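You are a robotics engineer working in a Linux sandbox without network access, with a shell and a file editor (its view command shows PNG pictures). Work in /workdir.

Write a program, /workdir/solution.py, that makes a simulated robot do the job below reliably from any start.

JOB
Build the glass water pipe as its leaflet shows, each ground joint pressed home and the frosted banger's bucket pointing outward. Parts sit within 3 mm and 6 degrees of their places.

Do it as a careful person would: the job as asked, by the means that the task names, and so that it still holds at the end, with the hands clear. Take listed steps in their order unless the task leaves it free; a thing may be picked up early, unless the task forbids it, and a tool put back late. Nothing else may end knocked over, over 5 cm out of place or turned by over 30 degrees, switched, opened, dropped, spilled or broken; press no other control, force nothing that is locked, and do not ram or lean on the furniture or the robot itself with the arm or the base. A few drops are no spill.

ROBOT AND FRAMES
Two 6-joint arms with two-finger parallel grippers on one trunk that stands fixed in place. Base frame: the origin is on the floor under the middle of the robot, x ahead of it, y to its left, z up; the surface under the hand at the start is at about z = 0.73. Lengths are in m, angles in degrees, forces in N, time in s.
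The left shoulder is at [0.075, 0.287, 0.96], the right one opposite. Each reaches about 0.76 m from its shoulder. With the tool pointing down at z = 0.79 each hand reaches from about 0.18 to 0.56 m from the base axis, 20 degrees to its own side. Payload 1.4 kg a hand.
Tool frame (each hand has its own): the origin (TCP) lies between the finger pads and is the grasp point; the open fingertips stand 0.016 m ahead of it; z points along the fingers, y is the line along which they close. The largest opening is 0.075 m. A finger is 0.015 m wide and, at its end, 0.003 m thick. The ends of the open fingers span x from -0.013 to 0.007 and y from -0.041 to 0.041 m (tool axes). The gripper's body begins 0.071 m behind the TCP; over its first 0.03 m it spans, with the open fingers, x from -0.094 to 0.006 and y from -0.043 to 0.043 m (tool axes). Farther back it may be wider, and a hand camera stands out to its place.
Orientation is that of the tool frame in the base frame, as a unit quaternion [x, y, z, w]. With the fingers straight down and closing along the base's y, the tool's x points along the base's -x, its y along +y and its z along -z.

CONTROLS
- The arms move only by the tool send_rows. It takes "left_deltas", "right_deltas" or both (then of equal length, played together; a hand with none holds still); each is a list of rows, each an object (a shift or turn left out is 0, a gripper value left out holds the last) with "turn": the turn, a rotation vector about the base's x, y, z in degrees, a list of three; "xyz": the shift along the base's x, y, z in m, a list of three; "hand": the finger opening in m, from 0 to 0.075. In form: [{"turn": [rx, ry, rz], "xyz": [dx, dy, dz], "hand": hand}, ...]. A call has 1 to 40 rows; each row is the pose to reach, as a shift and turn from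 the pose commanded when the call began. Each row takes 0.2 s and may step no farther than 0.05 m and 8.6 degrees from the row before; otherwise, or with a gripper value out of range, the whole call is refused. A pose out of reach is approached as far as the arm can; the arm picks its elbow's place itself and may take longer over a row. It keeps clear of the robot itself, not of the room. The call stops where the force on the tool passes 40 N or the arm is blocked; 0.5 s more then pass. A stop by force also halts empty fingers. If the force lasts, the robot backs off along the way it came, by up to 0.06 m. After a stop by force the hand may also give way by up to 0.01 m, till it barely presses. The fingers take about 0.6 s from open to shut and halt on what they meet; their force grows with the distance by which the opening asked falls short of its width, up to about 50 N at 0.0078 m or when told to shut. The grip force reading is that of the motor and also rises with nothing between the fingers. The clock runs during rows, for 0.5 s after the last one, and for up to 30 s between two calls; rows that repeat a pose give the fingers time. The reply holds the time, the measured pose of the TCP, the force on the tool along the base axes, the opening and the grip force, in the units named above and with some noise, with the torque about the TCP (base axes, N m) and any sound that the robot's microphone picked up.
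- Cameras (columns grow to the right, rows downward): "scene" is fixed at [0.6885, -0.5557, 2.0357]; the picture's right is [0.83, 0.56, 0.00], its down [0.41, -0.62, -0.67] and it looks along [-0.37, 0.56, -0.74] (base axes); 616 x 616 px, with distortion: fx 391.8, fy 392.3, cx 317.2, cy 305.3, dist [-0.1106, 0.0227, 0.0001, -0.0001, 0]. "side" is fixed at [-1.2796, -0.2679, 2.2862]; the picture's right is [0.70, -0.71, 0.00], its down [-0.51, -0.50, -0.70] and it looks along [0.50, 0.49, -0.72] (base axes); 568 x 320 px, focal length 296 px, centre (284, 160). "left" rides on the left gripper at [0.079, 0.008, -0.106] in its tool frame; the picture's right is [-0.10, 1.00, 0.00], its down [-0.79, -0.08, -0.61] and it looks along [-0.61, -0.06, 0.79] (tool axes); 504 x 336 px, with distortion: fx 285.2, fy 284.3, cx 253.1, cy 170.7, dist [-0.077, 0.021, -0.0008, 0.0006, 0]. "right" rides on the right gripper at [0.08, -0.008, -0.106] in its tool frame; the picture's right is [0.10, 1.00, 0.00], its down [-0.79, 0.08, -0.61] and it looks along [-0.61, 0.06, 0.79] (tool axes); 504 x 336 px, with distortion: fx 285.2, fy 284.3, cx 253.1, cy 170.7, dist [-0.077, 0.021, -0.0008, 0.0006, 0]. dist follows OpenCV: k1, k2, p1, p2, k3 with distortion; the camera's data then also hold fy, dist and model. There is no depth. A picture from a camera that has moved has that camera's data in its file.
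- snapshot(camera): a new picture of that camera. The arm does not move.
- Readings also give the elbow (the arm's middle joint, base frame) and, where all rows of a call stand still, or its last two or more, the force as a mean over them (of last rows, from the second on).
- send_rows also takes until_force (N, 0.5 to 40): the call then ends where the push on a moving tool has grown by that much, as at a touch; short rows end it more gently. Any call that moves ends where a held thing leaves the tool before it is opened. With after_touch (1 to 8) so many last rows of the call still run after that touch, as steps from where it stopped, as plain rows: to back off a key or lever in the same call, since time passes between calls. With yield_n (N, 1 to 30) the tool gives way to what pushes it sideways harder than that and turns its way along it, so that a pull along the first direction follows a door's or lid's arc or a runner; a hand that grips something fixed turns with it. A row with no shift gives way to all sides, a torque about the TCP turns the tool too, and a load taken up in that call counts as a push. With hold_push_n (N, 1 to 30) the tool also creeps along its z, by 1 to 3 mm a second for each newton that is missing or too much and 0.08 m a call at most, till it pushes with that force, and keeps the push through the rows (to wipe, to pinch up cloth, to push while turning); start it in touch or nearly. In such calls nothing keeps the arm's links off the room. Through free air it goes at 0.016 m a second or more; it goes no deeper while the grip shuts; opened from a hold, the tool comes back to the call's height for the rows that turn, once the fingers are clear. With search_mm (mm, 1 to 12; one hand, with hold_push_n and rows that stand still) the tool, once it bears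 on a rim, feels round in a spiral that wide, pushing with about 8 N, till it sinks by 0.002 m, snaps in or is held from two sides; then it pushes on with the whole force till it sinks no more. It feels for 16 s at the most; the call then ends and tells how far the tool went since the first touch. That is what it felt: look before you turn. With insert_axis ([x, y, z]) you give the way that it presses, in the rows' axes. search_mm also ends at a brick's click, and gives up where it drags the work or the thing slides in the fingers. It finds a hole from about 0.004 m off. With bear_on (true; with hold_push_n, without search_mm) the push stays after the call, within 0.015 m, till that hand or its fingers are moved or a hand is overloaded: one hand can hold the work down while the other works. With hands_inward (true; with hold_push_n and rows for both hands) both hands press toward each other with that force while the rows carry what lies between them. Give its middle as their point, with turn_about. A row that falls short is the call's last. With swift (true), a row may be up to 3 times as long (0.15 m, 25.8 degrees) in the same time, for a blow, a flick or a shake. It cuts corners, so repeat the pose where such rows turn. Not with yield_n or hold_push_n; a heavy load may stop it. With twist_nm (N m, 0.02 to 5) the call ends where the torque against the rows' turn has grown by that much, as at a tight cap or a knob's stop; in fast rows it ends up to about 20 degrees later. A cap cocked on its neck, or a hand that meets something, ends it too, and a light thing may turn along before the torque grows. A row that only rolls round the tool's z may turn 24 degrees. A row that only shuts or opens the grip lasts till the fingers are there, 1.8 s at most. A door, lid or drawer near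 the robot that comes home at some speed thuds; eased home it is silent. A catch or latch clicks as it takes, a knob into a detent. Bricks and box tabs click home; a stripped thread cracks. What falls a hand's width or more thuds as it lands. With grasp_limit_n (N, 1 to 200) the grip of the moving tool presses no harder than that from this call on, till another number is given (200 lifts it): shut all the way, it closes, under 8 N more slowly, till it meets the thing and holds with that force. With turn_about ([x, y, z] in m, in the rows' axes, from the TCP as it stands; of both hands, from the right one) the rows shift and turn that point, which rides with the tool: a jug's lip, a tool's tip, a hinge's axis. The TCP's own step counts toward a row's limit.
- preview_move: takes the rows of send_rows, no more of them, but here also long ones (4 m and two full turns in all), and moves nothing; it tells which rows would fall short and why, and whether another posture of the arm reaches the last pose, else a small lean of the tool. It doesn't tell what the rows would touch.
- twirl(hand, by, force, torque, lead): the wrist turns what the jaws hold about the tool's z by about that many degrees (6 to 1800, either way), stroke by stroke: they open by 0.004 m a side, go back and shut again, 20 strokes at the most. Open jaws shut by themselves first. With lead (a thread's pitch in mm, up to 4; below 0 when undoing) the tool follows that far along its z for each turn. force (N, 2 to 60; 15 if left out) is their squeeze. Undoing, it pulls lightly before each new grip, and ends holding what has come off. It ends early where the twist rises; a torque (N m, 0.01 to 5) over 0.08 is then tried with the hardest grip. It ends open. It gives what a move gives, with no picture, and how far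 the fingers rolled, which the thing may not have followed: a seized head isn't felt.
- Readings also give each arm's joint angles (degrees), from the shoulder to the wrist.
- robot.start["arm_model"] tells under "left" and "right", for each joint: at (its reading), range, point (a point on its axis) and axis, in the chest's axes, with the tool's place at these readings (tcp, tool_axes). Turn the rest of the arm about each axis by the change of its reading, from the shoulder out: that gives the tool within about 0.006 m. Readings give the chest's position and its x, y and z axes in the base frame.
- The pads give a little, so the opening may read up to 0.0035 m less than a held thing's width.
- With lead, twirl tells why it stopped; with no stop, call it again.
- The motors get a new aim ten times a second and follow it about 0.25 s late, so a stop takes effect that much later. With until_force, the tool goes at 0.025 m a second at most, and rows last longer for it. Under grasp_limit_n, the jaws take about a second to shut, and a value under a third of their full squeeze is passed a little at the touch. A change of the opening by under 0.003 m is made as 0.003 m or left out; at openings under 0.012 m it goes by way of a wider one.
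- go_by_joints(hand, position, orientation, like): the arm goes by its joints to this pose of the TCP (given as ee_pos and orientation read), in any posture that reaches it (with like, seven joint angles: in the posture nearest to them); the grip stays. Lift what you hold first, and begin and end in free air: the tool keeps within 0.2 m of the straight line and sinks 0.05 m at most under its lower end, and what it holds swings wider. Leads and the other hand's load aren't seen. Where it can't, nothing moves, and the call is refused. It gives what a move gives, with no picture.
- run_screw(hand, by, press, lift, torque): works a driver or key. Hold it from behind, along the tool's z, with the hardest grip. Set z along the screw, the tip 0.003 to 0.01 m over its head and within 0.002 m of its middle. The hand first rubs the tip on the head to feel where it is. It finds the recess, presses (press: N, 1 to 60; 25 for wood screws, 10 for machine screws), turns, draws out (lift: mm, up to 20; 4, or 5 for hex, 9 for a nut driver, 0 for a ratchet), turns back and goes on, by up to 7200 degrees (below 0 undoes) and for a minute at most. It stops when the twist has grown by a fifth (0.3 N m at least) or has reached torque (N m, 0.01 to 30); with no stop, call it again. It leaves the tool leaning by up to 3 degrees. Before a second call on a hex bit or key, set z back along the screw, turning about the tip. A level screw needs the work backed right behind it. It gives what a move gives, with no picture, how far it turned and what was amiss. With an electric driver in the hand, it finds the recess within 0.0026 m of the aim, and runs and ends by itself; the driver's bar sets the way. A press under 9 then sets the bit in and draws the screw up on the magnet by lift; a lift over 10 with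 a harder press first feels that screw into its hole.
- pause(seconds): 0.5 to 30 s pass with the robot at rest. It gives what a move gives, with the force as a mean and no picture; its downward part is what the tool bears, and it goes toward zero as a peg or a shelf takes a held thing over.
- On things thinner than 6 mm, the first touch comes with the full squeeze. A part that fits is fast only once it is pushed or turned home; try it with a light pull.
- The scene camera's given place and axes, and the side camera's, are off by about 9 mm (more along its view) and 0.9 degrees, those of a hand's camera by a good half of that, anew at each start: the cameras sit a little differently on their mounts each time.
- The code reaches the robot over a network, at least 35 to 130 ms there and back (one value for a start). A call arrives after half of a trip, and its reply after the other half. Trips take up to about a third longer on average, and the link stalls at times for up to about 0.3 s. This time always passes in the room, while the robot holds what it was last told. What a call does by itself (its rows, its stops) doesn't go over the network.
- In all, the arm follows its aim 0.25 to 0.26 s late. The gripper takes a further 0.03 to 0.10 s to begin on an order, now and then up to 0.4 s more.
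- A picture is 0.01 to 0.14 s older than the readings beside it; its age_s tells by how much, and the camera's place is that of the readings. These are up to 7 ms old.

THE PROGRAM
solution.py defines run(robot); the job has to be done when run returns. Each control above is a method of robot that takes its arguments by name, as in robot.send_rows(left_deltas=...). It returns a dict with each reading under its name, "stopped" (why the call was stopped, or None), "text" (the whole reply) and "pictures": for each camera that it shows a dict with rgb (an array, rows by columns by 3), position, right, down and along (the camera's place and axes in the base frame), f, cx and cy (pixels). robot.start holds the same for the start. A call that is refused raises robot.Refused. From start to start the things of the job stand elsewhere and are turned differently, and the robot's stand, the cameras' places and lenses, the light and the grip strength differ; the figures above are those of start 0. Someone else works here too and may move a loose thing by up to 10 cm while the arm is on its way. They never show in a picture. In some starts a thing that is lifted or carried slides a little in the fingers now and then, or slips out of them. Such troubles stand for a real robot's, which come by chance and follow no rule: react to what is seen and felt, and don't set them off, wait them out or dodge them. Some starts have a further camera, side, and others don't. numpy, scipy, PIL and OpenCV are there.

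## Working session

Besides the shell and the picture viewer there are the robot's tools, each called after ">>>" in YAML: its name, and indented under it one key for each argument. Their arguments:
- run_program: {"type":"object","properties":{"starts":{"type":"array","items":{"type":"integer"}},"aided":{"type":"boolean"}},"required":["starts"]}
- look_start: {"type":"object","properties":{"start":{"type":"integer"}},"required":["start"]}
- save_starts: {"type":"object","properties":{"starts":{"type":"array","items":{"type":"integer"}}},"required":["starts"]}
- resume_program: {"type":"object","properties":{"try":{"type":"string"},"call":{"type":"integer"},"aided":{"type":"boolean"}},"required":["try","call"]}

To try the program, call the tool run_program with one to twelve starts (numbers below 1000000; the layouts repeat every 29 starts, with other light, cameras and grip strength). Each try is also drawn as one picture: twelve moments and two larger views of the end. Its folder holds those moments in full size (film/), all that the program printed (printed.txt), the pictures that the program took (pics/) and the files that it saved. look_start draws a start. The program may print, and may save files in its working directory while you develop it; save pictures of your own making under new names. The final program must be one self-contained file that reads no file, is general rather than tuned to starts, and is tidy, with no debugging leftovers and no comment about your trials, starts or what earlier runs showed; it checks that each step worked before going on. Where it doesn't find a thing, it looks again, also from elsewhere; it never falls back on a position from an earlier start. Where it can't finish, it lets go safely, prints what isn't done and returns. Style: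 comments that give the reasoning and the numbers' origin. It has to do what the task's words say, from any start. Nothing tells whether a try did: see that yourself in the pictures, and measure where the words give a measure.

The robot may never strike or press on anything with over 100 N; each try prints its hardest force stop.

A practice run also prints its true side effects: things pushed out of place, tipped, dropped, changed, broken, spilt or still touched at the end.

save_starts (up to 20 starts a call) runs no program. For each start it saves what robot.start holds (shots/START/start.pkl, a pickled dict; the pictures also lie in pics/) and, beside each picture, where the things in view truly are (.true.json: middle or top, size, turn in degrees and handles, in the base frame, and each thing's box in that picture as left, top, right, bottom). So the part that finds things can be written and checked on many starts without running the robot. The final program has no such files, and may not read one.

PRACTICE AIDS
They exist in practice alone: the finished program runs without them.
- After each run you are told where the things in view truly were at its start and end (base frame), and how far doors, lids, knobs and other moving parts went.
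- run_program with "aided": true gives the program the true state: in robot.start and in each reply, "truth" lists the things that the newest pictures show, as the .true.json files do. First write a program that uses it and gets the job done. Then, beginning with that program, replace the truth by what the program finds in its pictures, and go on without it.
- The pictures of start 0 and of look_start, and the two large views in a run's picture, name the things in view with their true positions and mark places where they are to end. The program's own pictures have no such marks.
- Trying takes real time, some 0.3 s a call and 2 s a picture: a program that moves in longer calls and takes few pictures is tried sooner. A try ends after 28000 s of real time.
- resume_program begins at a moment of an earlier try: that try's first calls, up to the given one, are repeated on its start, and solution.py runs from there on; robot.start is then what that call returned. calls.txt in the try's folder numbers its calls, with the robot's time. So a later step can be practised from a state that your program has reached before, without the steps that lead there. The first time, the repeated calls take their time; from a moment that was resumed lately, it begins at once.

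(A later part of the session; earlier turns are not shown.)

```bash
cd /workdir && cat devtask.py devload.py devrec.py devtruth.py mk.sh; cat t_survey.py t_plan.py
```

```text
# ---- tracing (development only)
import traceback
LOG=[];CUR={'part':None,'robot':None}
def log(*a): r=CUR['robot'];LOG.append('%4d %6.1f '%(r.n,r.clock)+' '.join(str(x) for x in a))
def mm(v): return '['+' '.join('%.1f'%(x*1e3) for x in v)+']'
def nm(x): return getattr(x,'name',None)
def traced(cls,name,after=None,before=None):
    f=getattr(cls,name)
    def g(s,*a,**k):
        if before: before(s,*a,**k)
        t=time.process_time();r=f(s,*a,**k)
        if after:
            try: after(s,r,time.process_time()-t,*a,**k)
            except Exception: log(traceback.format_exc())
        return r
    setattr(cls,name,g)
class Abort(BaseException): pass
LIMIT=dict(pics=260,setbacks=7)
def t_pic(s,r,dt,arm):
    CUR['pics']=CUR.get('pics',0)+1
    if CUR['pics']>LIMIT['pics'] or CUR.get('setbacks',0)>LIMIT['setbacks']: raise Abort
    for t in getattr(CUR['robot'],'last_truth',[]): CUR['truth'].append(t)
def t_look(s,views,dt,*arms):
    w=s.world;p=CUR['part'];out='look %s %.1fs'%('+'.join(a.name[0] for a in arms),dt);T=CUR['truth'][::-1]
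    if p is not None and not p.lost and not w.base.lost:
        par=w.bodies[SEATS[p.name][0]];t=truth_of(p,T);out+=' ag %.2f'%w.agreement(views,p)
        ref=par if isinstance(p.parent,Arm) and length((p.pose-w.seat(p))[:2,3])<.02 or p.parent is par else p.parent if isinstance(p.parent,Body) else None
        if t:
            e=truth_misfit(p,t,p.pose);tr=ref and truth_of(ref,T)
            if tr: e[:3]-=truth_misfit(ref,tr,ref.pose)[:3]
            out+=' err%s%s tilt true %s est %.1f'%('/'+ref.name if tr else '',mm(e),t['tilt'],angle_between(p.pose[:3,2],UP)/DEG)
        if ref is par: out+=' left %s pag %.2f'%(mm((p.pose-w.seat(p))[:3,3]),w.agreement(views,par))
        if isinstance(p.parent,Arm): out+=' inhand %s'%mm(carry(p.local,p.middle))
    log('   ',out)
def t_install(s,p): CUR['part']=p;CUR['robot'].tag=p.name;log('=====',p.name,'on',nm(p.parent))
def t_move(s,m,dt,p,push=0):
    if m is None: return log('  plan none %.1fs'%dt)
    T=p.pose@m.grip;G=m.goal@m.grip;f=lambda T:'yaw %d pitch %d'%(heading(-T[:3,0]+T[:3,2])/DEG,angle_between(T[:3,2],-UP)/DEG*np.sign(-T[2,0]))
    log('  plan %.1fs'%dt,m.arm.name,'seat' if m.to_seat else 'table %s'%mm(m.goal[:3,3]),'merit %.2f'%m.merit,'grip',mm(m.grip[:3,3]),'w %.0f'%(m.width*1e3),'pick',f(T),'put',f(G))
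def t_play(s,r,dt,arm,aims,opening=None,**k):
    b=brief(s.reply)
    if b or not r or arm.name+'_mean force' in s.reply and len(aims)<14 and abs(s.force(arm)).max()>2.5 or k: log('      play',arm.name[0],len(aims),'F',np.round(s.force(arm),1),'op %.1f'%(arm.opening*1e3),b[:160])
def t_find(s,r,dt,b,*a,**k):
    t=r and truth_of(b,CUR['truth'][::-1]);log('  find',b.name,r,'%.1fs'%dt,mm(truth_misfit(b,t,b.pose)) if t else '')
traced(Hands,'picture',t_pic);traced(Eyes,'look',t_look,lambda s,*a:CUR.update(truth=[]));traced(Builder,'install',None,t_install);traced(Planner,'next_move',t_move);traced(Hands,'play',t_play);traced(Eyes,'find',t_find)
traced(Eyes,'confirm',lambda s,r,dt,b,v:(not r or dt>.15) and log('    confirm',b.name,r,'%.2f'%s.world.agreement(v,b)))
for _n in('survey','examine','take','set_down','enter','press_home','present','let_go','recover','aim_at','park'):
    traced(Builder,_n,(lambda n:lambda s,r,dt,*a,**k:n in('aim_at','examine','survey') and r is False and log('  ->',n,r))(_n),(lambda n:lambda s,*a,**k:n not in('aim_at','park') and log('  '+n,nm(a[0]) or ''))(_n))
traced(Hands,'settle',lambda s,r,dt,arm,pose,*a,**k:(r is False or length(between(arm.pose,pose)[0])>.003) and log('      settle',r,mm(between(arm.pose,pose)[0])))
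traced(Planner,'route',lambda s,r,dt,arm,*a,**k:(r is None or min(x.min() for _,x in r)<.004) and log('      route',arm.name,None if r is None else '%.1f'%(1e3*min(x.min() for _,x in r))))
_print=print
def print(*a): CUR['setbacks']=CUR.get('setbacks',0)+1;log('PRINT',*a);_print('%d'%CUR['robot'].n,*a)
def run(robot):
    robot=CUR['robot']=Spy(robot);t0=time.time()
    try:
        b=Builder(robot);robot.world=b.world;robot.hands=b.hands
        if 'dev_setup' in globals(): dev_setup(b,robot)
        try: b.build()
        except Abort: print('ABORT')
        left=[p.name for p in b.parts if p not in b.home]
        print('left',left,'clock %d'%robot.clock,'cpu %d'%time.process_time(),'real %d'%(time.time()-t0),'pics',sum(e['call']=='snapshot' for e in REC))
    except Exception: print(traceback.format_exc()[-700:])
    finally: robot.save();open('log.txt','w').write('\n'.join(LOG)+'\n')
import pickle,sys,glob,os,subprocess,time
_src=''.join(open(f).read() for f in sorted(glob.glob('/workdir/src/[0-9]*.py')))
open('/tmp/lib_%d.py'%os.getpid(),'w').write(_src)
exec(compile(_src,'/tmp/lib_%d.py'%os.getpid(),'exec'))
for _f in('devtruth.py','devrec.py'): exec(compile(open('/workdir/'+_f).read(),_f,'exec'))
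from mont import mont
def load(run):
    p=glob.glob('/workdir/runs/%03d_*/rec.pkl'%run)[0] if isinstance(run,int) else run if run.endswith('.pkl') else '/workdir/runs/%s/rec.pkl'%run
    return pickle.load(open(p,'rb'))
def pic(e):
    c,p=next(iter(e['pics'].items()));p=dict(p);p['rgb']=cv2.imdecode(np.frombuffer(p['rgb'],np.uint8),1);return c,p
def restore(w,st):
    for s,a in w.arms.items():
        d=st['arms'][s];a.errors=d['errors']*('version' in st);a.opening=d['opening'];a.set_read(d['read'])
    nodes={n.name:n for n in w.nodes}
    for b in w.bodies.values(): b.parent=b.local=None;b.missed=False
    for n,(p,l,*m) in st['bodies'].items():
        if n in w.bodies: b=w.bodies[n];b.parent=None if p is None else nodes[p];b.local=l;b.missed=bool(m and m[0])
PALETTE=np.array([(0,0,0),(200,200,200),(40,140,200),(90,60,60),(255,255,120),(0,0,255),(255,60,0),(0,160,0),(160,200,0),(200,0,130),(0,120,255),(0,255,255),(180,100,255),(120,120,120),(200,255,255)]+[(255,255,255)]*241,'u1')
def overlay(w,v,bodies=None,S=3,crop=None,spacing=3,flip=True,seg=False):
    im=cv2.resize(v.rgb[...,::-1],None,fx=S,fy=S,interpolation=cv2.INTER_CUBIC)
    im=np.clip(im.astype('f')*200/np.percentile(im,90),0,255).astype('u1')
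    if seg: im=cv2.resize((np.moveaxis(v.chances,0,2)@PALETTE[:15]).astype('u1'),im.shape[1::-1])
    P,u,n,l,o=w.outlines(v,bodies or [b for b in w.bodies.values() if not b.lost],spacing)
    if len(u):
        ok=v.edges(u,n,l,2)[1]>0
        for x,k in zip((u+.5)*S-.5,ok): cv2.circle(im,(int(x[0]*16),int(x[1]*16)),10,(0,255,255) if k else (255,0,255),-1,cv2.LINE_AA,4)
    if crop is not None:
        c,r=crop;c=np.clip((np.array(c)*S).astype(int),r*S,np.array(im.shape[1::-1])-r*S);im=im[c[1]-r*S:c[1]+r*S,c[0]-r*S:c[0]+r*S]
    return np.ascontiguousarray(im[::-1,::-1]) if flip else im
def shots(R): return [e for e in R['rec'] if e['call']=='snapshot']
class Bare(View):
    def __init__(s,arm,picture):
        global segment
        k=segment;segment=lambda rgb:np.zeros((15,1,1),"f")
        try: super().__init__(arm,picture)
        finally: segment=k
def view_of(w,e,cls=None):
    c,p=pic(e);return (cls or View)(w.arms[1 if c=='left' else -1],p)
def grid_rays(v,step=1):
    y,x=np.mgrid[0:336:step,0:504:step];return v.rays(v.arm.camera,np.c_[x.ravel(),y.ravel()].astype(float)),x.shape
# ---- development recorder (not part of the final program)
import pickle,time,zlib
REC=[]
def snapshot_state(world):
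    return dict(version=2,arms={s:dict(errors=a.errors.copy(),read=a.read.copy(),opening=a.opening) for s,a in world.arms.items()},
        bodies={n:(None if b.parent is None else b.parent.name,None if b.local is None else b.local.copy(),b.missed) for n,b in world.bodies.items()})
class Spy:
    def __init__(s,robot): s._r=robot;s.start=robot.start;s.Refused=robot.Refused;s.truth={};s.see(robot.start);s.n=0;s.world=None;s.hands=None;s.tag='';s.clock=0
    def see(s,r):
        if r.get('truth') is not None: s.last_truth=r['truth']
        for t in r.get('truth') or []:
            n=t['name']
            s.truth[n]=t
    def __getattr__(s,name):
        f=getattr(s._r,name)
        def g(**k):
            before=None if s.world is None else snapshot_state(s.world)
            r=f(**k);s.see(r);s.n+=1;s.clock=r.get('clock',s.clock)
            e=dict(n=s.n,call=name,args=k,tag=s.tag,before=before,r={a:b for a,b in r.items() if a not in('pictures',)})
            if r.get('pictures'): e['pics']={c:{a:(b if a!='rgb' else cv2.imencode('.png',b)[1].tobytes()) for a,b in p.items()} for c,p in r['pictures'].items()}
            if s.hands is not None: e['aim']={a.name:np.array(p) for a,p in s.hands.aim.items()}
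            REC.append(e);return r
        return g
    def save(s):
        st={a:b for a,b in s.start.items() if a!='pictures'}
        pics={c:{a:(b if a!='rgb' else cv2.imencode('.png',b)[1].tobytes()) for a,b in p.items()} for c,p in s.start.get('pictures',{}).items() if c in('left','right')}
        pickle.dump(dict(start=st,pics=pics,rec=REC,end=None if s.world is None else snapshot_state(s.world)),open('rec.pkl','wb'))
def brief(r):
    keys=('stops so','clock','left_','right_','chest','head','left joints','right joints','hardest press')
    return ' | '.join(l for l in r['text'].split('\n') if not l.startswith(keys))
# ---- truth as a measurement (development only)
TRUE_NAME={'base':'pipe base','left rack':'first bamboo rack','right rack':'second bamboo rack','first diffuser':'honeycomb diffuser','second diffuser':'honeycomb diffuser','leaflet':'pipe leaflet'}
TRUE_MIDDLE={'base':(0,0,.0425),'left rack':(0,0,.0145),'right rack':(0,0,.0145),'frosted banger':(0,-.0245,.0275)}
def true_middle(b): return np.array(TRUE_MIDDLE.get(b.name,b.middle))
def truth_of(b,truth):
    ts=[t for t in truth or [] if t['name']==TRUE_NAME.get(b.name,b.name)]
    if ts and 'diffuser' in b.name:
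        t=min(ts,key=lambda t:np.linalg.norm(t['centre']-b.centre));return t if np.linalg.norm(t['centre']-b.centre)<.12 else None
    return ts[0] if ts else None
def truth_misfit(b,t,pose):
    m=np.array(t['centre'])-carry(pose,true_middle(b))
    if t['tilt']<=1 and abs(sum(t['foot_top_z'])/2-t['centre'][2])<.0008: m[2]=(m[2]+sum(t['foot_top_z'])-2*carry(pose,true_middle(b))[2])/3
    if not b.round and t['tilt']<20: m=np.r_[m,wrapped((t['yaw']+90)*DEG-heading(-pose[:3,1])-np.pi/2)*.06]
    if t['tilt']>4: m=np.r_[m,(t['tilt']*DEG-angle_between(pose[:3,2],UP))*.05]
    return m
def truth_update(w,bodies,truth,sigma=.45*MM,gate=None):
    for b in bodies:
        t=truth_of(b,truth) if b.known else None
        if t is None: continue
        pose=b.pose;m=truth_misfit(b,t,pose)
        J=np.array([(truth_misfit(b,t,pose@nudge(-e))-truth_misfit(b,t,pose@nudge(e)))/(2*e.max()) for e in np.diag([1e-3]*3+[.005]*3)]).T
        Hm=J@np.linalg.inv(adjoint(pose))@b.sensitivity(w.size)
        S=Hm@w.covariance@Hm.T+np.eye(len(m))*sigma**2;K=w.covariance@Hm.T@np.linalg.inv(S);d=K@m
        w.covariance=w.covariance-K@S@K.T
        for n in w.nodes: n.restore(n.save(),d[n.states])
#!/bin/bash
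# development build: library + recorder + a script
cat src/[0-9]*.py devrec.py devtruth.py "$@" > solution.py; python3 -c "import ast;ast.parse(open('solution.py').read())"
from devload import *
def survey(run,show=False):
    R=load(run);E=shots(R);w=World();allt=[t for e in E[:8] for t in e['r']['truth']];eyes=Eyes(w,None);old=[];t0=time.time();ims=[];msg=''
    for k in (1,0,2) if run<'016' else range(3):
        vs=[]
        for e in E[2*k:2*k+2]:
            for s,a in w.arms.items(): d=e['before']['arms'][s];a.opening=d['opening'];a.set_read(d['read'])
            v=view_of(w,e);w.age(v.arm);vs.append(v)
        eyes.update(vs);eyes.revise(old);eyes.find_fixtures(vs,old)
        parts=[w.bodies[n] for n in SEATS]
        if k==2:
            eyes.fill_racks([p for p in parts if p.lost],vs+old)
            for b in parts+[w.bodies['leaflet']]:
                if b.lost: eyes.find(b,vs+old,.6)
        old+=frozen(vs)
    if show: mont([overlay(w,v,S=1,seg=g) for v in old for g in(0,1)],4)
    A=np.array([b.pose[:2,3] for b in(w.base,*w.racks.values())]);B=np.array([truth_of(b,allt)['centre'][:2] for b in(w.base,*w.racks.values())])
    yaw=heading(B[1]-B[2])-heading(A[1]-A[2]);G=upright((*B.mean(0),0),yaw)@upright((*-A.mean(0),0))
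    for b in w.bodies.values():
        if b.lost: msg+=' LOST '+b.name;continue
        t=truth_of(b,allt)
        if t is None: continue
        m=truth_misfit(b,t,G@b.pose)*1e3
        if b.parent is None and b.name in SEATS or abs(m).max()>4: msg+=' | %s%s %s ag%.2f'%(b.name,'' if b.parent is None else '(slot)',np.round(m).astype(int),w.agreement(old,b))
    print(run,'%.1fs'%(time.time()-t0),'off',np.round((B-A).mean(0)*1e3),'%.1f'%(yaw/DEG),msg,flush=True)
for r in sys.argv[1:]: survey(os.path.basename(r),len(sys.argv)==2)
from devload import *
rng=np.random.default_rng(int(sys.argv[1]));w=World();P=Planner(w)
st=load('data/015_start29.pkl')[-1]['state']
def f(T): return 'yaw %d pitch %d'%(heading(-T[:3,0]+T[:3,2])/DEG,angle_between(T[:3,2],-UP)/DEG*np.sign(-T[2,0]))
for n in sys.argv[2:]:
  for trial in range(3):
    restore(w,st);p=w.bodies[n]
    for m in SEATS:
        b=w.bodies[m];w.put(b,w.racks[SLOTS[m][0]],w.racks[SLOTS[m][0]].pose@slot_pose(m),0*LYING)
    for m in SEATS:
        if m==n: break
        w.put(w.bodies[m],w.bodies[SEATS[m][0]],w.seat(w.bodies[m]),0*LYING)
    rack=w.racks[SLOTS[n][0]]
    while True:
        T=upright(rack.pose[:3,3]+np.r_[rng.uniform(-.18,.18,2),0],rng.uniform(-3.14,3.14))@rest_poses(p)[0]
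        if .28<T[0,3]<.6 and min(clearance_from(b.solids,b.pose,carry(T,p.skin)).min() for b in w.known_bodies() if b is not p)>.01: break
    w.put(p,None,T,0*LYING);out='%s at %s head %d:'%(n,np.round(p.centre[:2],2),heading(T[:3,2])/DEG)
    for k in range(3):
        t=time.time();m=P.next_move(p)
        if m is None: out+=' NONE';break
        out+=' [%.1fs %s %.1f %s -> %s %s]'%(time.time()-t,m.arm.name,m.merit,f(p.pose@m.grip),f(m.goal@m.grip),'seat' if m.to_seat else 'tilt %d'%(angle_between(m.goal[:3,2],UP)/DEG))
        if m.to_seat: break
        w.put(p,None,m.goal,0*LYING)
    print(out,flush=True)
```

```bash
cd /workdir && timeout 500 python3 t_survey.py runs/017_start1015 runs/017_start1016 runs/017_start1020 runs/017_start1029 2>&1 | cut -c1-400; timeout 200 python3 t_plan.py 1 "long downstem" 2>&1 | cut -c1-300
```

```text
017_start1015 6.3s off [1. 1.] 0.0  | reclaim catcher [-1  0  1 -1] ag0.93
017_start1016 11.5s off [0. 1.] -0.0  | long downstem [0 0 1 1] ag0.94 | small ash catcher [ 1  0  1 -1] ag0.68 | round bowl [ 11   0 -15 -86] ag0.57
017_start1020 16.6s off [1. 1.] -0.0  | long downstem [ 0  0  0 -1] ag0.79 | short downstem [ 0 -1  0  0] ag0.92 LOST frosted banger
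017_start1029 11.2s off [1. 0.] -0.1  | reclaim catcher [-1  0  1 -1] ag0.93 | frosted banger [-1  0  1  1 -1] ag0.77
long downstem at [0.41 0.44] head 51: [3.4s left 3.3 yaw 51 pitch -9 -> yaw 14 pitch 74 seat]
long downstem at [0.33 0.16] head -10: [6.5s left 3.1 yaw -10 pitch 0 -> yaw 34 pitch 0 tilt 84] [3.0s left 3.9 yaw 34 pitch -19 -> yaw 14 pitch 64 seat]
long downstem at [0.28 0.4 ] head -114: [4.5s left 3.2 yaw 65 pitch 0 -> yaw -68 pitch 0 tilt 84] [1.7s right 4.0 yaw 111 pitch -29 -> yaw 44 pitch 54 seat]
```

```bash
cd /workdir && ls shots | head -40 | tr '\n' ' '; python3 - <<'E'
import json,glob,collections,numpy as np
names=collections.defaultdict(list)
for d in glob.glob('shots/*'):
    things={}
    for f in glob.glob(d+'/**/*.true.json',recursive=True):
        j=json.load(open(f)); j=j if isinstance(j,list) else j.get('things',j)
        for t in j: things[t['name']]=t
    b=things.get('pipe base')
    if not b: continue
    for n,t in things.items(): names[n].append((t,b))
for n,l in names.items():
    print(n,len(l))
for n,l in names.items():
    if 'shirt' in n or 'leaflet' in n: print(l[0][0])
E
```

```text
0 1 10 11 12 13 14 15 16 17 18 19 2 20 21 22 23 24 25 26 27 28 3 4 5 6 7 8 9 honeycomb diffuser 19
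banger liner 19
bubble cap 19
bowl lid 19
long downstem 19
reclaim catcher 19
small ash catcher 19
frosted banger 19
short downstem 18
green chamber 19
round bowl 19
straight mouthpiece 19
first bamboo rack 8
pipe base 19
second bamboo rack 13
blue chamber 18
```

```bash
cd /workdir && python3 - <<'E'
import pickle,glob,collections,numpy as np
seen=collections.defaultdict(list)
for p in sorted(glob.glob('runs/017_*/rec.pkl')):
    R=pickle.load(open(p,'rb'));things={}
    for e in R['rec'][:60]:
        for t in e['r'].get('truth') or []: things.setdefault(t['name'],t)
    b=things['pipe base']
    for n,t in things.items(): seen[n].append((p[5:18],t,b))
print({n:len(l) for n,l in seen.items()})
for n,l in seen.items():
    if len(l)<12 or 'shirt' in n:
        print(n,l[0][1])
        for p,t,b in l: print('  ',p,np.round(np.array(t['centre'])-b['centre'],3),t.get('yaw'),t.get('foot_top_z'),t.get('size'))
E
ls runs/017_start1015; cat runs/017_start1015/printed.txt | tail -30
```

```text
{'honeycomb diffuser': 12, 'banger liner': 12, 'bubble cap': 12, 'bowl lid': 12, 'long downstem': 12, 'reclaim catcher': 12, 'blue chamber': 12, 'small ash catcher': 12, 'frosted banger': 12, 'short downstem': 12, 'green chamber': 12, 'round bowl': 12, 'straight mouthpiece': 12, 'pipe base': 12, 'second bamboo rack': 12, 'first bamboo rack': 12, 'teal t-shirt': 6, 'pipe leaflet': 11}
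teal t-shirt {'name': 'teal t-shirt', 'centre': [0.651, -0.531, 0.774], 'corners': [[0.503, -0.467, 0.737], [0.55, -0.616, 0.732], [0.727, -0.595, 0.791], [0.722, -0.442, 0.733]], 'top_z': 0.874, 'own_corners': [[0.643, -0.438, 0.733], [0.67, -0.542, 0.732], [0.522, -0.451, 0.742], [0.71, -0.463, 0.731]], 'lies_open': 0.12, 'neck': [0.619, -0.642, 0.734]}
   017_start1015 [ 0.203 -0.551  0.002] None None None
   017_start1017 [ 0.203 -0.552  0.002] None None None
   017_start1020 [ 0.203 -0.552  0.002] None None None
   017_start1021 [ 0.203 -0.552  0.002] None None None
   017_start1031 [ 0.203 -0.551  0.002] None None None
   017_start1043 [ 0.203 -0.552  0.002] None None None
pipe leaflet {'name': 'pipe leaflet', 'centre': [0.712, -0.084, 0.863], 'size': [0.42, 0.193, 0.265], 'yaw': -94.0, 'tilt': 0, 'foot_top_z': [0.73, 0.995]}
   017_start1015 [ 0.264 -0.104  0.091] -94.0 [0.73, 0.995] [0.42, 0.193, 0.265]
   017_start1016 [ 0.242 -0.11   0.091] -81.0 [0.73, 0.995] [0.42, 0.193, 0.265]
   017_start1017 [ 0.269 -0.03   0.091] -96.0 [0.73, 0.995] [0.42, 0.193, 0.265]
   017_start1020 [ 0.219 -0.102  0.091] -95.0 [0.73, 0.995] [0.42, 0.193, 0.265]
   017_start1023 [ 0.256 -0.018  0.091] -95.0 [0.73, 0.995] [0.42, 0.193, 0.265]
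   017_start1026 [0.234 0.116 0.091] -81.0 [0.73, 0.995] [0.42, 0.193, 0.265]
   017_start1029 [0.278 0.107 0.091] -77.0 [0.73, 0.995] [0.42, 0.193, 0.265]
   017_start1030 [0.273 0.006 0.091] -93.0 [0.73, 0.995] [0.42, 0.193, 0.265]
   017_start1031 [0.301 0.012 0.091] -105.0 [0.73, 0.995] [0.42, 0.193, 0.265]
   017_start1038 [ 0.259 -0.094  0.091] -94.0 [0.73, 0.995] [0.42, 0.193, 0.265]
   017_start1043 [ 0.285 -0.108  0.091] -79.0 [0.73, 0.995] [0.42, 0.193, 0.265]
calls.txt
film
film.png
log.txt
pics
printed.txt
rec.pkl
solution.py
416 banger liner: banger liner not found
507 banger liner: banger liner not found
557 banger liner: banger liner not found
607 banger liner: banger liner not found
657 banger liner: banger liner not found
659 left ['banger liner', 'green chamber', 'bubble cap', 'round bowl', 'bowl lid', 'straight mouthpiece'] clock 1151 cpu 160 real 1605 pics 252
```

```bash
cd /workdir && python3 - <<'E'
import pickle,glob,collections,re
c=collections.Counter()
for p in sorted(glob.glob('runs/017_*/rec.pkl')):
    R=pickle.load(open(p,'rb'))
    for e in R['rec']:
        for l in e['r']['text'].split('\n'):
            if l.startswith(('clock','left_','right_','chest','head:','left joints','right joints')): continue
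            c[e['call'],re.sub(r'-?[\d.]+','#',l)[:150]]+=1
for k,v in c.most_common(40): print(v,k)
print([k for k in R['rec'][5]['r']])
E
tail -3 /tmp/train2.txt
```

```text
2507 ('snapshot', 'taken')
1000 ('send_rows', 'stops so far: #')
501 ('send_rows', 'head pan, tilt: [#, #]')
64 ('send_rows', 'heard: snap')
15 ('send_rows', 'the left forearm leant on something, up to # N')
11 ('send_rows', 'heard: thud')
6 ('send_rows', 'the right forearm leant on something, up to # N')
3 ('send_rows', 'stopped in row # (left hand): the held thing left the tool; the commanded pose is now the measured one')
2 ('send_rows', 'stopped in row # (right hand): the arm was blocked; the commanded pose is now the measured one')
2 ('send_rows', 'heard: thud, thud')
1 ('send_rows', 'heard: thud, thud, thud')
1 ('send_rows', 'right hand out of reach, approached as far as the arm can: row # (row #: the arm would meet the other arm; short by # m and # degrees)')
1 ('send_rows', 'stopped in row # (left hand): the arm was blocked (arm near the other arm); the commanded pose is now the measured one')
1 ('send_rows', 'left hand out of reach, approached as far as the arm can: row # (row #: the arm would meet the other arm; short by # m and # degrees)')
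1 ('send_rows', "right hand out of reach, approached as far as the arm can: row # (row #: the arm can't take that pose from this posture; short by # m and # degrees)")
['stopped', 'text', 'clock', 'left_ee_pos', 'left_orientation', 'left_contact_force', 'left_torque', 'left_opening', 'left_finger_force', 'left_joint angles', 'left_elbow', 'right_ee_pos', 'right_orientation', 'right_contact_force', 'right_torque', 'right_opening', 'right_finger_force', 'right_joint angles', 'right_elbow', "right joints allow a turn about the tool's z of", 'chest position', 'chest axes', 'truth']
0.12 2873 loss 0.5062 959 886 954 749 723 799 734 874 798 757 468 807 822 420 547
0.22 5681 loss 0.4874 968 876 952 757 770 809 858 906 849 804 577 842 853 522 616
0.32 8557 loss 0.4776 960 910 945 675 748 823 850 905 797 779 655 846 874 387 606
```

```bash
cd /workdir && cp -r src old/src17b && python3 - <<'E'
import re
def sub(f,a,b,n=1):
    s=open(f).read(); assert s.count(a)>=1,(f,a); assert n!=1 or s.count(a)==1,(f,a,s.count(a)); open(f,'w').write(s.replace(a,b))
K='src/20_kin.py';W='src/50_world.py';P='src/55_plan.py';M='src/60_motion.py';E='src/65_eyes.py';T='src/70_task.py';KIT='src/40_kit.py'
sub(K,'''SHOULDER = {''','''STIFFNESS = np.array([80, 80, 80, 10, 10, 10])  # N m per radian with which each joint follows its aim
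MOST_LAG = 10 * DEG  # from about 13 degrees between a joint and its aim, the arm counts as blocked
SHOULDER = {''')
sub(K,'''def calibration(side):''','''def lag_per_newton(points, axes, through):
    """By how much each joint has to be aimed past its place for a push straight down through a point."""
    return (np.cross(axes, through - points) @ -UP) * (1 / STIFFNESS + GIVE)


def calibration(side):''')
sub(M,'''STIFFNESS = np.array([80, 80, 80, 10, 10, 10])  # N m per radian with which each joint follows its aim


''','')
s=open(M).read();s=s[:s.index('\n    @staticmethod\n    def give(')]+'\n\n';open(M,'w').write(s)
sub(KIT,'''BENCH_HALF_WIDTH = 0.66
''','''BENCH_HALF_WIDTH = 0.66
''')
sub(KIT,'''RACK_TOP = 29 * MM
''','''# Seen from the kit's middle, the bench's far right corner holds a heap of cloth, which is simply kept out of.
CORNER = [box(OTHER, (30, 400), (-700, -440), (0, 160))]
RACK_TOP = 29 * MM
''')
sub(W,'''        self.size = 48 + 6 * len(self.bodies)
''','''        self.bench = None  # the kit's middle, which is where the base is first seen
        self.size = 48 + 6 * len(self.bodies)
''')
sub(W,'''    def agreement(self, views, body):
        """The share of the outline of the body, and of all that it bears, which the views show within 2 pixels.
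        It is low, too, where little of that is in view."""
        shown, family = [np.zeros(5, bool)], [each for each in self.bodies.values() if not each.lost and each.rides_on(body)]
''','''    def shown(self, views, body):
        """For each point in view on the outline of the body, and of all that it bears: is it there within 2 pixels?"""
        shown, family = [np.zeros(0, bool)], [each for each in self.bodies.values() if not each.lost and each.rides_on(body)]
''')
sub(W,'''        return np.concatenate(shown).mean()
''','''        return np.concatenate(shown)

    def agreement(self, views, body):
        """The share of that outline that is there; low, too, where little of it is in view."""
        shown = self.shown(views, body)
        return shown.sum() / (len(shown) + 5)
''')
sub(W,'''    def put(self, body, parent, pose, spread, about=None):''','''    def holes(self, body):
        """The places that are made for a part, each as what has the hole and the part's pose in it."""
        if body.name in SEATS:
            rack, below = self.racks[SLOTS[body.name][0]], self.bodies[SEATS[body.name][0]]
            if not rack.lost:
                yield rack, rack.pose @ slot_pose(body.name)
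            if not below.lost and below.rides_on(self.base):
                yield below, self.seat(body)

    def put(self, body, parent, pose, spread, about=None):''')
sub(P,'''        if world.base.known:
            room = np.minimum(room, BENCH_HALF_WIDTH - abs(points[..., 1] - world.base.pose[1, 3]))
''','')
sub(P,'''        things += [(solids, shifted(pose, by), -0.015)''','''        if world.bench is not None:
            things += [(CORNER, world.bench, 0)]
            room = np.minimum(room, BENCH_HALF_WIDTH - abs(points[..., 1] - world.bench[1, 3]))
        things += [(solids, shifted(pose, by), -0.015)''')
sub(P,'spots = self.world.base.pose[:3, 3] + self.random','spots = self.world.bench[:3, 3] + self.random')
sub(P,'The table begins 0.26 m in front of the base.','The table begins 0.26 m before the kit\'s middle.')
sub(P,'''    def seat_worths(self, part, push=0):
        """For each arm: what each grip is worth for seating the part with this push, and the part's pose then."""
        grips, worths = self.grips[part.name], {}
        for arm in self.world.arms.values():
            merit, poses = self.rate_seat(arm, part, grips.poses, grips.widths)
            worths[arm] = np.where(grips.pushes >= push, merit + grips.worths, -np.inf), poses
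        return worths
''','''    def seat_worths(self, part):
        """For each arm: what each grip is worth for seating the part, and the part's pose then. A grip that cannot
        press a joint home costs a second one, in which nothing else matters as much."""
        grips, worths = self.grips[part.name], {}
        cost = 0 if part.name in DROP_IN else 6 if self.world.in_socket(part) else 0.4
        for arm in self.world.arms.values():
            merit, poses = self.rate_seat(arm, part, grips.poses, grips.widths)
            lags = lag_per_newton(*arm.placed(arm.reading_at(poses @ grips.poses))[1:], poses[:, None, :3, 3])
            push = np.minimum(grips.pushes, MOST_LAG / abs(lags).max(1))
            worths[arm] = merit + grips.worths - cost * np.maximum(1 - push / FIRM_PUSH, 0), poses
        return worths
''')
sub(P,'def next_move(self, part, push=0):','def next_move(self, part):')
sub(P,'self.seat_worths(part, push), []','self.seat_worths(part), []')
sub(P,'''GOOD_ENOUGH =''','''FIRM_PUSH = 22       # N; the ground joints snap home at 5 to 17
GOOD_ENOUGH =''')
# eyes
sub(E,'''    def revise(self, older):''','''    def refute(self, body, views):
        """Whether the views ought to show a good stretch of the body's outline, and do not."""
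        return not self.confirm(body, views) and len(self.world.shown(views, body)) > 25

    def revise(self, older):''')
sub(E,'''        saved, results = world.save(), []
        for pose in [pose for _, pose in found[:5 if body.name in SEATS else 1]] + ([] if body.lost else [body.pose]):
            world.put(body, None, pose, 5 * LYING if body.name in SEATS else 30 * STANDING)
            if body.solids is not LEAFLET:
                world.fit(views, [body])
            results.append((likeness(self.windows(body, views, body.centre), body.pose), world.save()))
            world.restore(saved)
''','''        places = [(None, pose) for _, pose in found[:5 if body.name in SEATS else 1]] + list(world.holes(body))
        saved, results = world.save(), []
        for parent, pose in places + ([] if body.lost or body.parent else [(None, body.pose)]):
            world.put(body, parent, pose, 2 * IN_SOCKET if parent else 5 * LYING if body.name in SEATS else 30 * STANDING)
            if body.solids is not LEAFLET:
                world.fit(views, [body])
            # In a hole less of a part shows, and a likeness is less likely to be chance.
            results.append((likeness(self.windows(body, views, body.centre), body.pose) + 0.2 * bool(parent), world.save()))
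            world.restore(saved)
''')
sub(E,'''                    self.revise(older)

    def fill_racks''','''                    self.revise(older)
        if self.world.bench is None and not self.world.base.lost:
            self.world.bench = frame(self.world.base.pose[:3, 3])

    def fill_racks''')
E
grep -n "def survey" -A200 src/70_task.py | head -5
```

```text
66:    def survey(self, wanted):
67-        """Look over the bench from one place after another until all that is wanted has been found."""
68-        eyes, older, free = self.eyes, [], [arm for arm in self.arms if not self.load(arm)]
69-        for count, stop in enumerate(SURVEY + SEARCH):
70-            for arm in free:
```

```bash
cd /workdir && python3 - <<'E'
def sub(f,a,b):
    s=open(f).read(); assert s.count(a)==1,(f,a,s.count(a)); open(f,'w').write(s.replace(a,b))
def between(f,a,b,new):
    s=open(f).read(); i=s.index(a); j=s.index(b,i) if b else len(s); open(f,'w').write(s[:i]+new+s[j:])
P='src/55_plan.py';E='src/65_eyes.py';T='src/70_task.py'
sub(E,'places + ([] if body.lost or body.parent else [(None, body.pose)])','places + ([(None, body.pose)] if body.known and not body.parent else [])')
sub(P,'''        self.grips = {name: Grips(world.bodies[name]) for name in SEATS}
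''','''        self.grips = {name: Grips(world.bodies[name]) for name in SEATS}
        self.failed = []  # tool poses at which something went wrong; others are tried first
''')
sub(P,'''        merit[index] = np.where(room > 2 * MM, ease - strain, -np.inf)
''','''        for failed in self.failed:
            strain += 0.7 * (abs((poses - failed) * (1, 1, 1, 10)).max((1, 2)) < 0.35)
        merit[index] = np.where(room > 2 * MM, ease - strain, -np.inf)
''')
sub(T,'''        self.home = set()
''','''        self.home, self.attempt = set(), frame()  # attempt: the tool pose that was last made for
''')
between(T,'    def examine(','    # ---- handling','''    def examine(self, body):
        """Look at a body closely from two sides. Tells whether it is there, or was found nearby."""
        older, sights = [], []
        for _ in range(2):
            spot = body.centre
            for arm in sorted(self.arms, key=lambda arm: length(spot - SHOULDER[arm.side])):
                if not self.load(arm) and self.aim_at(arm, spot, 0.12 + 1.4 * body.radius, unlike=sights, ignore=[body]):
                    views = self.eyes.look(arm)
                    body.missed = body.lost or not self.eyes.confirm(body, views)
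                    if body.missed or body.parent is None and body.name in SEATS:
                        self.eyes.find(body, views + older)
                    sights.append(spot - arm.camera[:3, 3])
                    older += frozen(views)
                    break
        return not body.lost

    def locate(self, body):
        """Make sure of where a body is that stands free, or that was not at its place."""
        for _ in range(2):
            if body.parent and not body.lost or body.known and self.examine(body):
                return
            if not self.survey([body]):
                break
        raise Setback("%s not found" % body.name)

    def expect(self, part, views):
        """Check that the views show the part, which may have moved a little with its rack or by itself."""
        support = part if part.parent is None else self.world.base if self.world.in_socket(part) else part.parent
        if self.world.agreement(views, part) < 0.7 and self.eyes.refute(support, views):
            support.missed = True
        elif not self.eyes.confirm(part, views):
            part.missed = True
        if part.lost:
            raise Setback("it is not where it was")

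''')
sub(T,'''        arm, world, planned = move.arm, self.world, part.centre
''','''        arm, world, planned = move.arm, self.world, part.centre
        self.attempt = part.pose @ move.grip
''')
sub(T,'''            if left < 2 * MM:
                break
            self.glide(arm, shifted(arm.pose, -left * UP), stride=0.005, still=3)
            if self.hands.force(arm)[2] > 3.5:
                break
''','''            if (left < 2 * MM or not self.hands.glide(arm, shifted(arm.pose, -left * UP), stride=0.005, still=3)
                    or self.hands.force(arm)[2] > TOUCH):
                break
''')
sub(T,'''GRIP_FORCE = 45  # N; holds against the 25 N that the tightest joint may need
''','''GRIP_FORCE = 45  # N; holds against the hardest push
TOUCH = 3.5      # N; more than the joints' friction shows in the force along z
''')
between(T,'    def present(',None,'''    def watch_joint(self, part, cameras):
        """Like watch. Tells whether the base is still there, as far as the cameras can say."""
        base = self.world.base
        base.missed = self.eyes.refute(base, self.watch(part, cameras))
        return not base.missed

    def present(self, part, goal):
        """Hold the part 22 mm clear over its socket and bring the other hand's camera to watch from the side.
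        Gives the arms whose cameras see the joint: none if the base has gone."""
        arm, world = part.parent, self.world
        parent, _, depth = SEATS[part.name]
        height = (CLEAR_HEIGHTS[part.name] + 0.022) * UP
        self.go(arm, self.over_seat(part, goal, height))
        if not self.watch_joint(part, [arm]):
            return []
        mouth = carry(world.seat(part), (depth + 5) * MM * UP)
        watching = self.aim_at(self.other(arm), mouth, 0.19, unlike=[mouth - arm.camera[:3, 3], UP],
                               ignore=[part, world.bodies[parent]], sweep=(0, -height, -height - BACK_OFF * arm.pose[:3, 2]))
        return self.arms if watching else [arm]

    def line_up(self, part, goal, cameras, offset):
        """Bring the part's foot to 4 mm over the socket's mouth, down a funnel that narrows as the aim improves.
        Tells whether the base stayed in its place."""
        depth = SEATS[part.name][2] * MM
        for _ in range(4):
            if not self.watch_joint(part, cameras):
                return False
            miss = self.miss(part) - offset
            aside = length(miss[:2])
            height = (CLEAR_HEIGHTS[part.name] if aside > 2.5 * MM and miss[2] > CLEAR_HEIGHTS[part.name] else depth) + 4 * MM
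            near = miss[2] < depth + 12 * MM and aside < 2.5 * MM
            target = self.over_seat(part, goal, offset + (height + (0 if near else 4 * MM)) * UP)
            if not self.hands.settle(part.parent, target, 0.6 * MM) or near:
                break
        return True

    def enter(self, part, goal, cameras):
        """Lower the part's foot into the socket, and tell whether it went in. A foot that lands on the rim is
        lifted and tried again, offset by the miss that the cameras show, or else to each side in turn."""
        arm, depth, offset, snaps = part.parent, SEATS[part.name][2] * MM, np.zeros(3), self.hands.snaps
        for attempt in range(5):
            if not self.line_up(part, goal, cameras, offset):
                break
            hovering = self.hands.aim[arm]
            self.lower(part, self.world.seat(part), max(depth - 0.01, 0))
            self.watch(part, cameras)
            miss = self.miss(part)
            if miss[2] < depth - 4 * MM and length(miss[:2]) < 6 * MM or self.hands.snaps > snaps:
                return True
            self.eyes.doubt(self.world.base, 0.5)
            self.hands.aim_for(arm, hovering)
            self.glide(arm, shifted(arm.pose, 6 * MM * UP))
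            side = 1.5 * MM * np.array([np.cos(attempt * 2.4), np.sin(attempt * 2.4), 0])
            offset = offset - 0.7 * miss * (1, 1, 0) if 1.2 * MM < length(miss[:2]) < 4 * MM and attempt % 2 == 0 else side
        return False

    def insert(self, part, goal):
        """Get the part into its socket, with a fresh look for the base before another go. Gives the watching arms."""
        for _ in range(3):
            cameras = self.present(part, goal)
            if cameras and self.enter(part, goal, cameras):
                return cameras
            self.glide(part.parent, shifted(part.parent.pose, 0.02 * UP))
            self.park(part.parent)
            self.locate(self.world.base)
        raise Setback("its foot did not find the socket")

    def press_home(self, part, goal, push):
        """Lower the part to its seat and press with growing force until the joint snaps home. Gives that force."""
        arm, hands, snaps = part.parent, self.hands, self.hands.snaps
        if self.miss(part)[2] > 8 * MM:
            hands.glide(arm, self.over_seat(part, goal, 5 * MM * UP), stride=0.005, still=3)
        if hands.force(arm)[2] < TOUCH:
            self.lower(part, self.world.seat(part), -4 * MM)
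        rest, resting, lags = hands.aim[arm], hands.force(arm)[2], lag_per_newton(arm.points, arm.axes, part.pose[:3, 3])
        most, force = min(6 if part.name in DROP_IN else 30, push, MOST_LAG / abs(lags).max()), resting
        while hands.snaps == snaps and force < most - 1:
            force = min(force + 4, most)
            if not hands.aim_for(arm, rest + (force - resting) * lags, stride=0.003, still=3):
                break
        hands.aim_for(arm, rest + (1 - resting) * lags, stride=0.008)
        return force

    def join(self, part, move, in_socket):
        """Make the joint, let go and check the result. A ground joint is home when it has been heard to snap,
        or else when it sits right after a second and firm push."""
        snaps = self.hands.snaps
        cameras = [move.arm] if in_socket else self.insert(part, move.goal)
        force = 0 if self.hands.snaps > snaps else self.press_home(part, move.goal, move.push)
        self.eyes.doubt(self.world.base, 0.7)
        snapped = self.hands.snaps > snaps
        if not snapped:
            self.watch(part, cameras)
            if not self.at_seat(part):
                raise Setback("it does not go down into its socket")
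        self.leave_in_socket(part)
        views = self.eyes.look(*cameras)
        part.missed = not self.eyes.confirm(part, views) and not snapped
        if snapped or in_socket and force > FIRM_PUSH and self.sits_right(part):
            self.home.add(part)
        self.audit(views)

    def at_seat(self, part):
        """Whether the part is deep enough in its socket to stay there."""
        miss = self.miss(part)
        return length(miss[:2]) < 6 * MM and abs(miss[2]) < max(4 * MM, 0.4 * SEATS[part.name][2] * MM)

    def put_in_socket(self, part):
        pose, seat = part.pose, self.world.seat(part)
        pose = frame(seat[:3, 3], swing(pose[:3, 2], seat[:3, 2]) @ pose[:3, :3])
        self.world.put(part, self.world.bodies[SEATS[part.name][0]], pose, 1.5 * IN_SOCKET, seat)

    def leave_in_socket(self, part):
        arm = part.parent
        self.put_in_socket(part)
        self.let_go(arm, arm.opening + 2 * MM)
        self.eyes.doubt(self.world.base, 0.3)

    def sits_right(self, part):
        """The job's own tolerance."""
        return not part.lost and length(self.miss(part)) < 3 * MM and angle_between(part.pose[:3, 2], UP) < 6 * DEG

    def audit(self, views):
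        """A part that only lies in its socket can be knocked askew again, for as long as nothing sits on it."""
        for part in [part for part in self.parts if part in self.home and part.name in DROP_IN]:
            if all(other.parent is not part for other in self.parts):
                part.missed = self.eyes.refute(part, views)
                if not self.sits_right(part):
                    self.home.remove(part)

    # ---- the leaflet's steps

    def recover(self, part):
        """Leave nothing in the hands and both arms parked."""
        arm = part.parent
        if self.holds(part) and self.at_seat(part):
            self.leave_in_socket(part)  # it may be fast already, and lifting it would lift the pipe
        for _ in range(3):
            if self.holds(part):
                try:
                    self.hands.glide(arm, shifted(arm.pose, 0.03 * UP))
                    self.park(self.other(arm))
                    self.set_down(part, self.planner.put_down(part))
                except Setback:
                    self.planner.failed.append(self.attempt)
        if isinstance(part.parent, Arm):
            self.hands.fingers(arm, 0.075)
            part.parent = part.local = None
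        for arm in self.arms:
            self.park(arm)

    def settled_in(self, part):
        """Whether a part that only drops in lies right in its socket, on a closer look if need be."""
        if not self.sits_right(part):
            self.eyes.doubt(part, 4)
            self.examine(part)
        return self.sits_right(part)

    def install(self, part):
        """One try at a part: by way of stopovers on the table if need be, and with a new grip for the push."""
        world = self.world
        for _ in range(5):
            for body in (world.base, world.racks[SLOTS[part.name][0]]):
                if body.lost:
                    self.locate(body)
            self.locate(part)
            if part.parent is None and self.at_seat(part):
                self.put_in_socket(part)
            if world.in_socket(part) and part.name in DROP_IN and self.settled_in(part):
                self.home.add(part)
                return
            in_socket = world.in_socket(part) and part.name not in DROP_IN
            move = self.planner.next_move(part)
            if move is None:
                raise Setback("no grip on it is within reach")
            self.take(part, move)
            if not in_socket:
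                self.glide(move.arm, shifted(move.arm.pose, LIFT * UP), stride=0.01)
            self.attempt = move.goal @ move.grip
            if move.to_seat:
                self.join(part, move, in_socket)
                self.park(self.other(move.arm))
            else:
                self.watch(part, [move.arm])
                self.set_down(part, move.goal)
            if part in self.home:
                return
        raise Setback("it has not gone home")

    def pending(self):
        """What is left of the first step that is not complete."""
        steps = ([part for part in map(self.world.bodies.get, step) if part not in self.home] for step in STEPS)
        return next(filter(None, steps), [])

    def inspect(self):
        """Look the finished pipe over from both sides."""
        for arm in self.arms:
            self.aim_at(arm, carry(self.world.base.pose, (0, 0.07 * arm.side, 0.18)), 0.25, unlike=[UP])
        views = self.eyes.look(*self.arms)
        self.eyes.confirm(self.world.base, views)
        self.audit(views)

    def build(self):
        self.survey(list(self.world.bodies.values()))
        tries = dict.fromkeys(self.parts, 0)
        while any(tries[part] < MOST_TRIES for part in self.pending()):
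            part = min(self.pending(), key=tries.get)
            tries[part] += 1
            try:
                self.install(part)
            except Setback as setback:
                print("%s: %s" % (part.name, setback))
                self.planner.failed.append(self.attempt)
                self.recover(part)
            if not self.pending():
                self.inspect()
        for arm in self.arms:
            self.park(arm)


def run(robot):
    builder = Builder(robot)
    builder.build()
    left = [part.name for part in builder.parts if part not in builder.home]
    print("Not done: " + ", ".join(left) if left else "The pipe is built.")
''')
sub(T,'''TOUCH = 3.5 ''','''MOST_TRIES = 6   # at any one part
TOUCH = 3.5 ''')
sub(T,'''        arm = part.parent
        self.go(arm, shifted(goal, 0.03 * UP) @ inverse(part.local))
''','''        arm, self.attempt = part.parent, goal @ inverse(part.local)
        self.go(arm, shifted(self.attempt, 0.03 * UP))
''')
sub(T,'''            self.attempt = move.goal @ move.grip
            if move.to_seat:''','''            if move.to_seat:''')
sub(T,'''        snaps = self.hands.snaps
        cameras = [move.arm] if''','''        snaps, self.attempt = self.hands.snaps, move.goal @ move.grip
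        cameras = [move.arm] if''')
sub('devtask.py','def t_move(s,m,dt,p,push=0):','def t_move(s,m,dt,p):')
sub('devload.py','''    nodes={n.name:n for n in w.nodes}
''','''    nodes={n.name:n for n in w.nodes}
    if st['bodies']['base'][1] is not None: w.bench=frame(st['bodies']['base'][1][:3,3])
''')
E
sed -i "s/for _n in('survey','examine','take','set_down','enter','press_home','present','let_go','recover','aim_at','park'):/for _n in('survey','examine','take','set_down','enter','press_home','present','recover','aim_at','park','inspect'):/; s/n not in('aim_at','park') and log('  '+n,nm(a\[0\]) or '')/n not in('aim_at','park') and log('  '+n,a and nm(a[0]) or '')/" devtask.py
timeout 300 python3 t_plan.py 1 "long downstem" "round bowl" 2>&1 | cut -c1-300; tail -2 /tmp/train2.txt
```

```text
long downstem at [0.41 0.44] head 51: [7.7s left 3.1 yaw 51 pitch -9 -> yaw -97 pitch -9 tilt 84] [3.7s left 3.8 yaw -97 pitch -39 -> yaw -30 pitch 44 seat]
long downstem at [0.33 0.16] head -10: [7.8s left 3.0 yaw -10 pitch 0 -> yaw -96 pitch 0 tilt 84] [3.8s left 3.8 yaw -96 pitch -39 -> yaw -30 pitch 44 seat]
long downstem at [0.28 0.4 ] head -114: [5.6s left 3.1 yaw 65 pitch 0 -> yaw -61 pitch 0 tilt 84] [4.6s right 3.7 yaw 118 pitch -29 -> yaw 44 pitch 54 seat]
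round bowl at [0.3  0.13] head -52: [2.6s left 3.5 yaw -30 pitch -15 -> yaw 0 pitch 64 seat]
round bowl at [0.54 0.42] head 169: [1.7s left 3.7 yaw -10 pitch 47 -> yaw 90 pitch -25 seat]
round bowl at [0.32 0.1 ] head -127: [2.4s left 4.1 yaw -127 pitch -27 -> yaw -30 pitch 44 seat]
0.32 8557 loss 0.4776 960 910 945 675 748 823 850 905 797 779 655 846 874 387 606
0.42 11905 loss 0.4569 960 911 904 760 767 823 870 881 834 838 644 855 850 409 469
```

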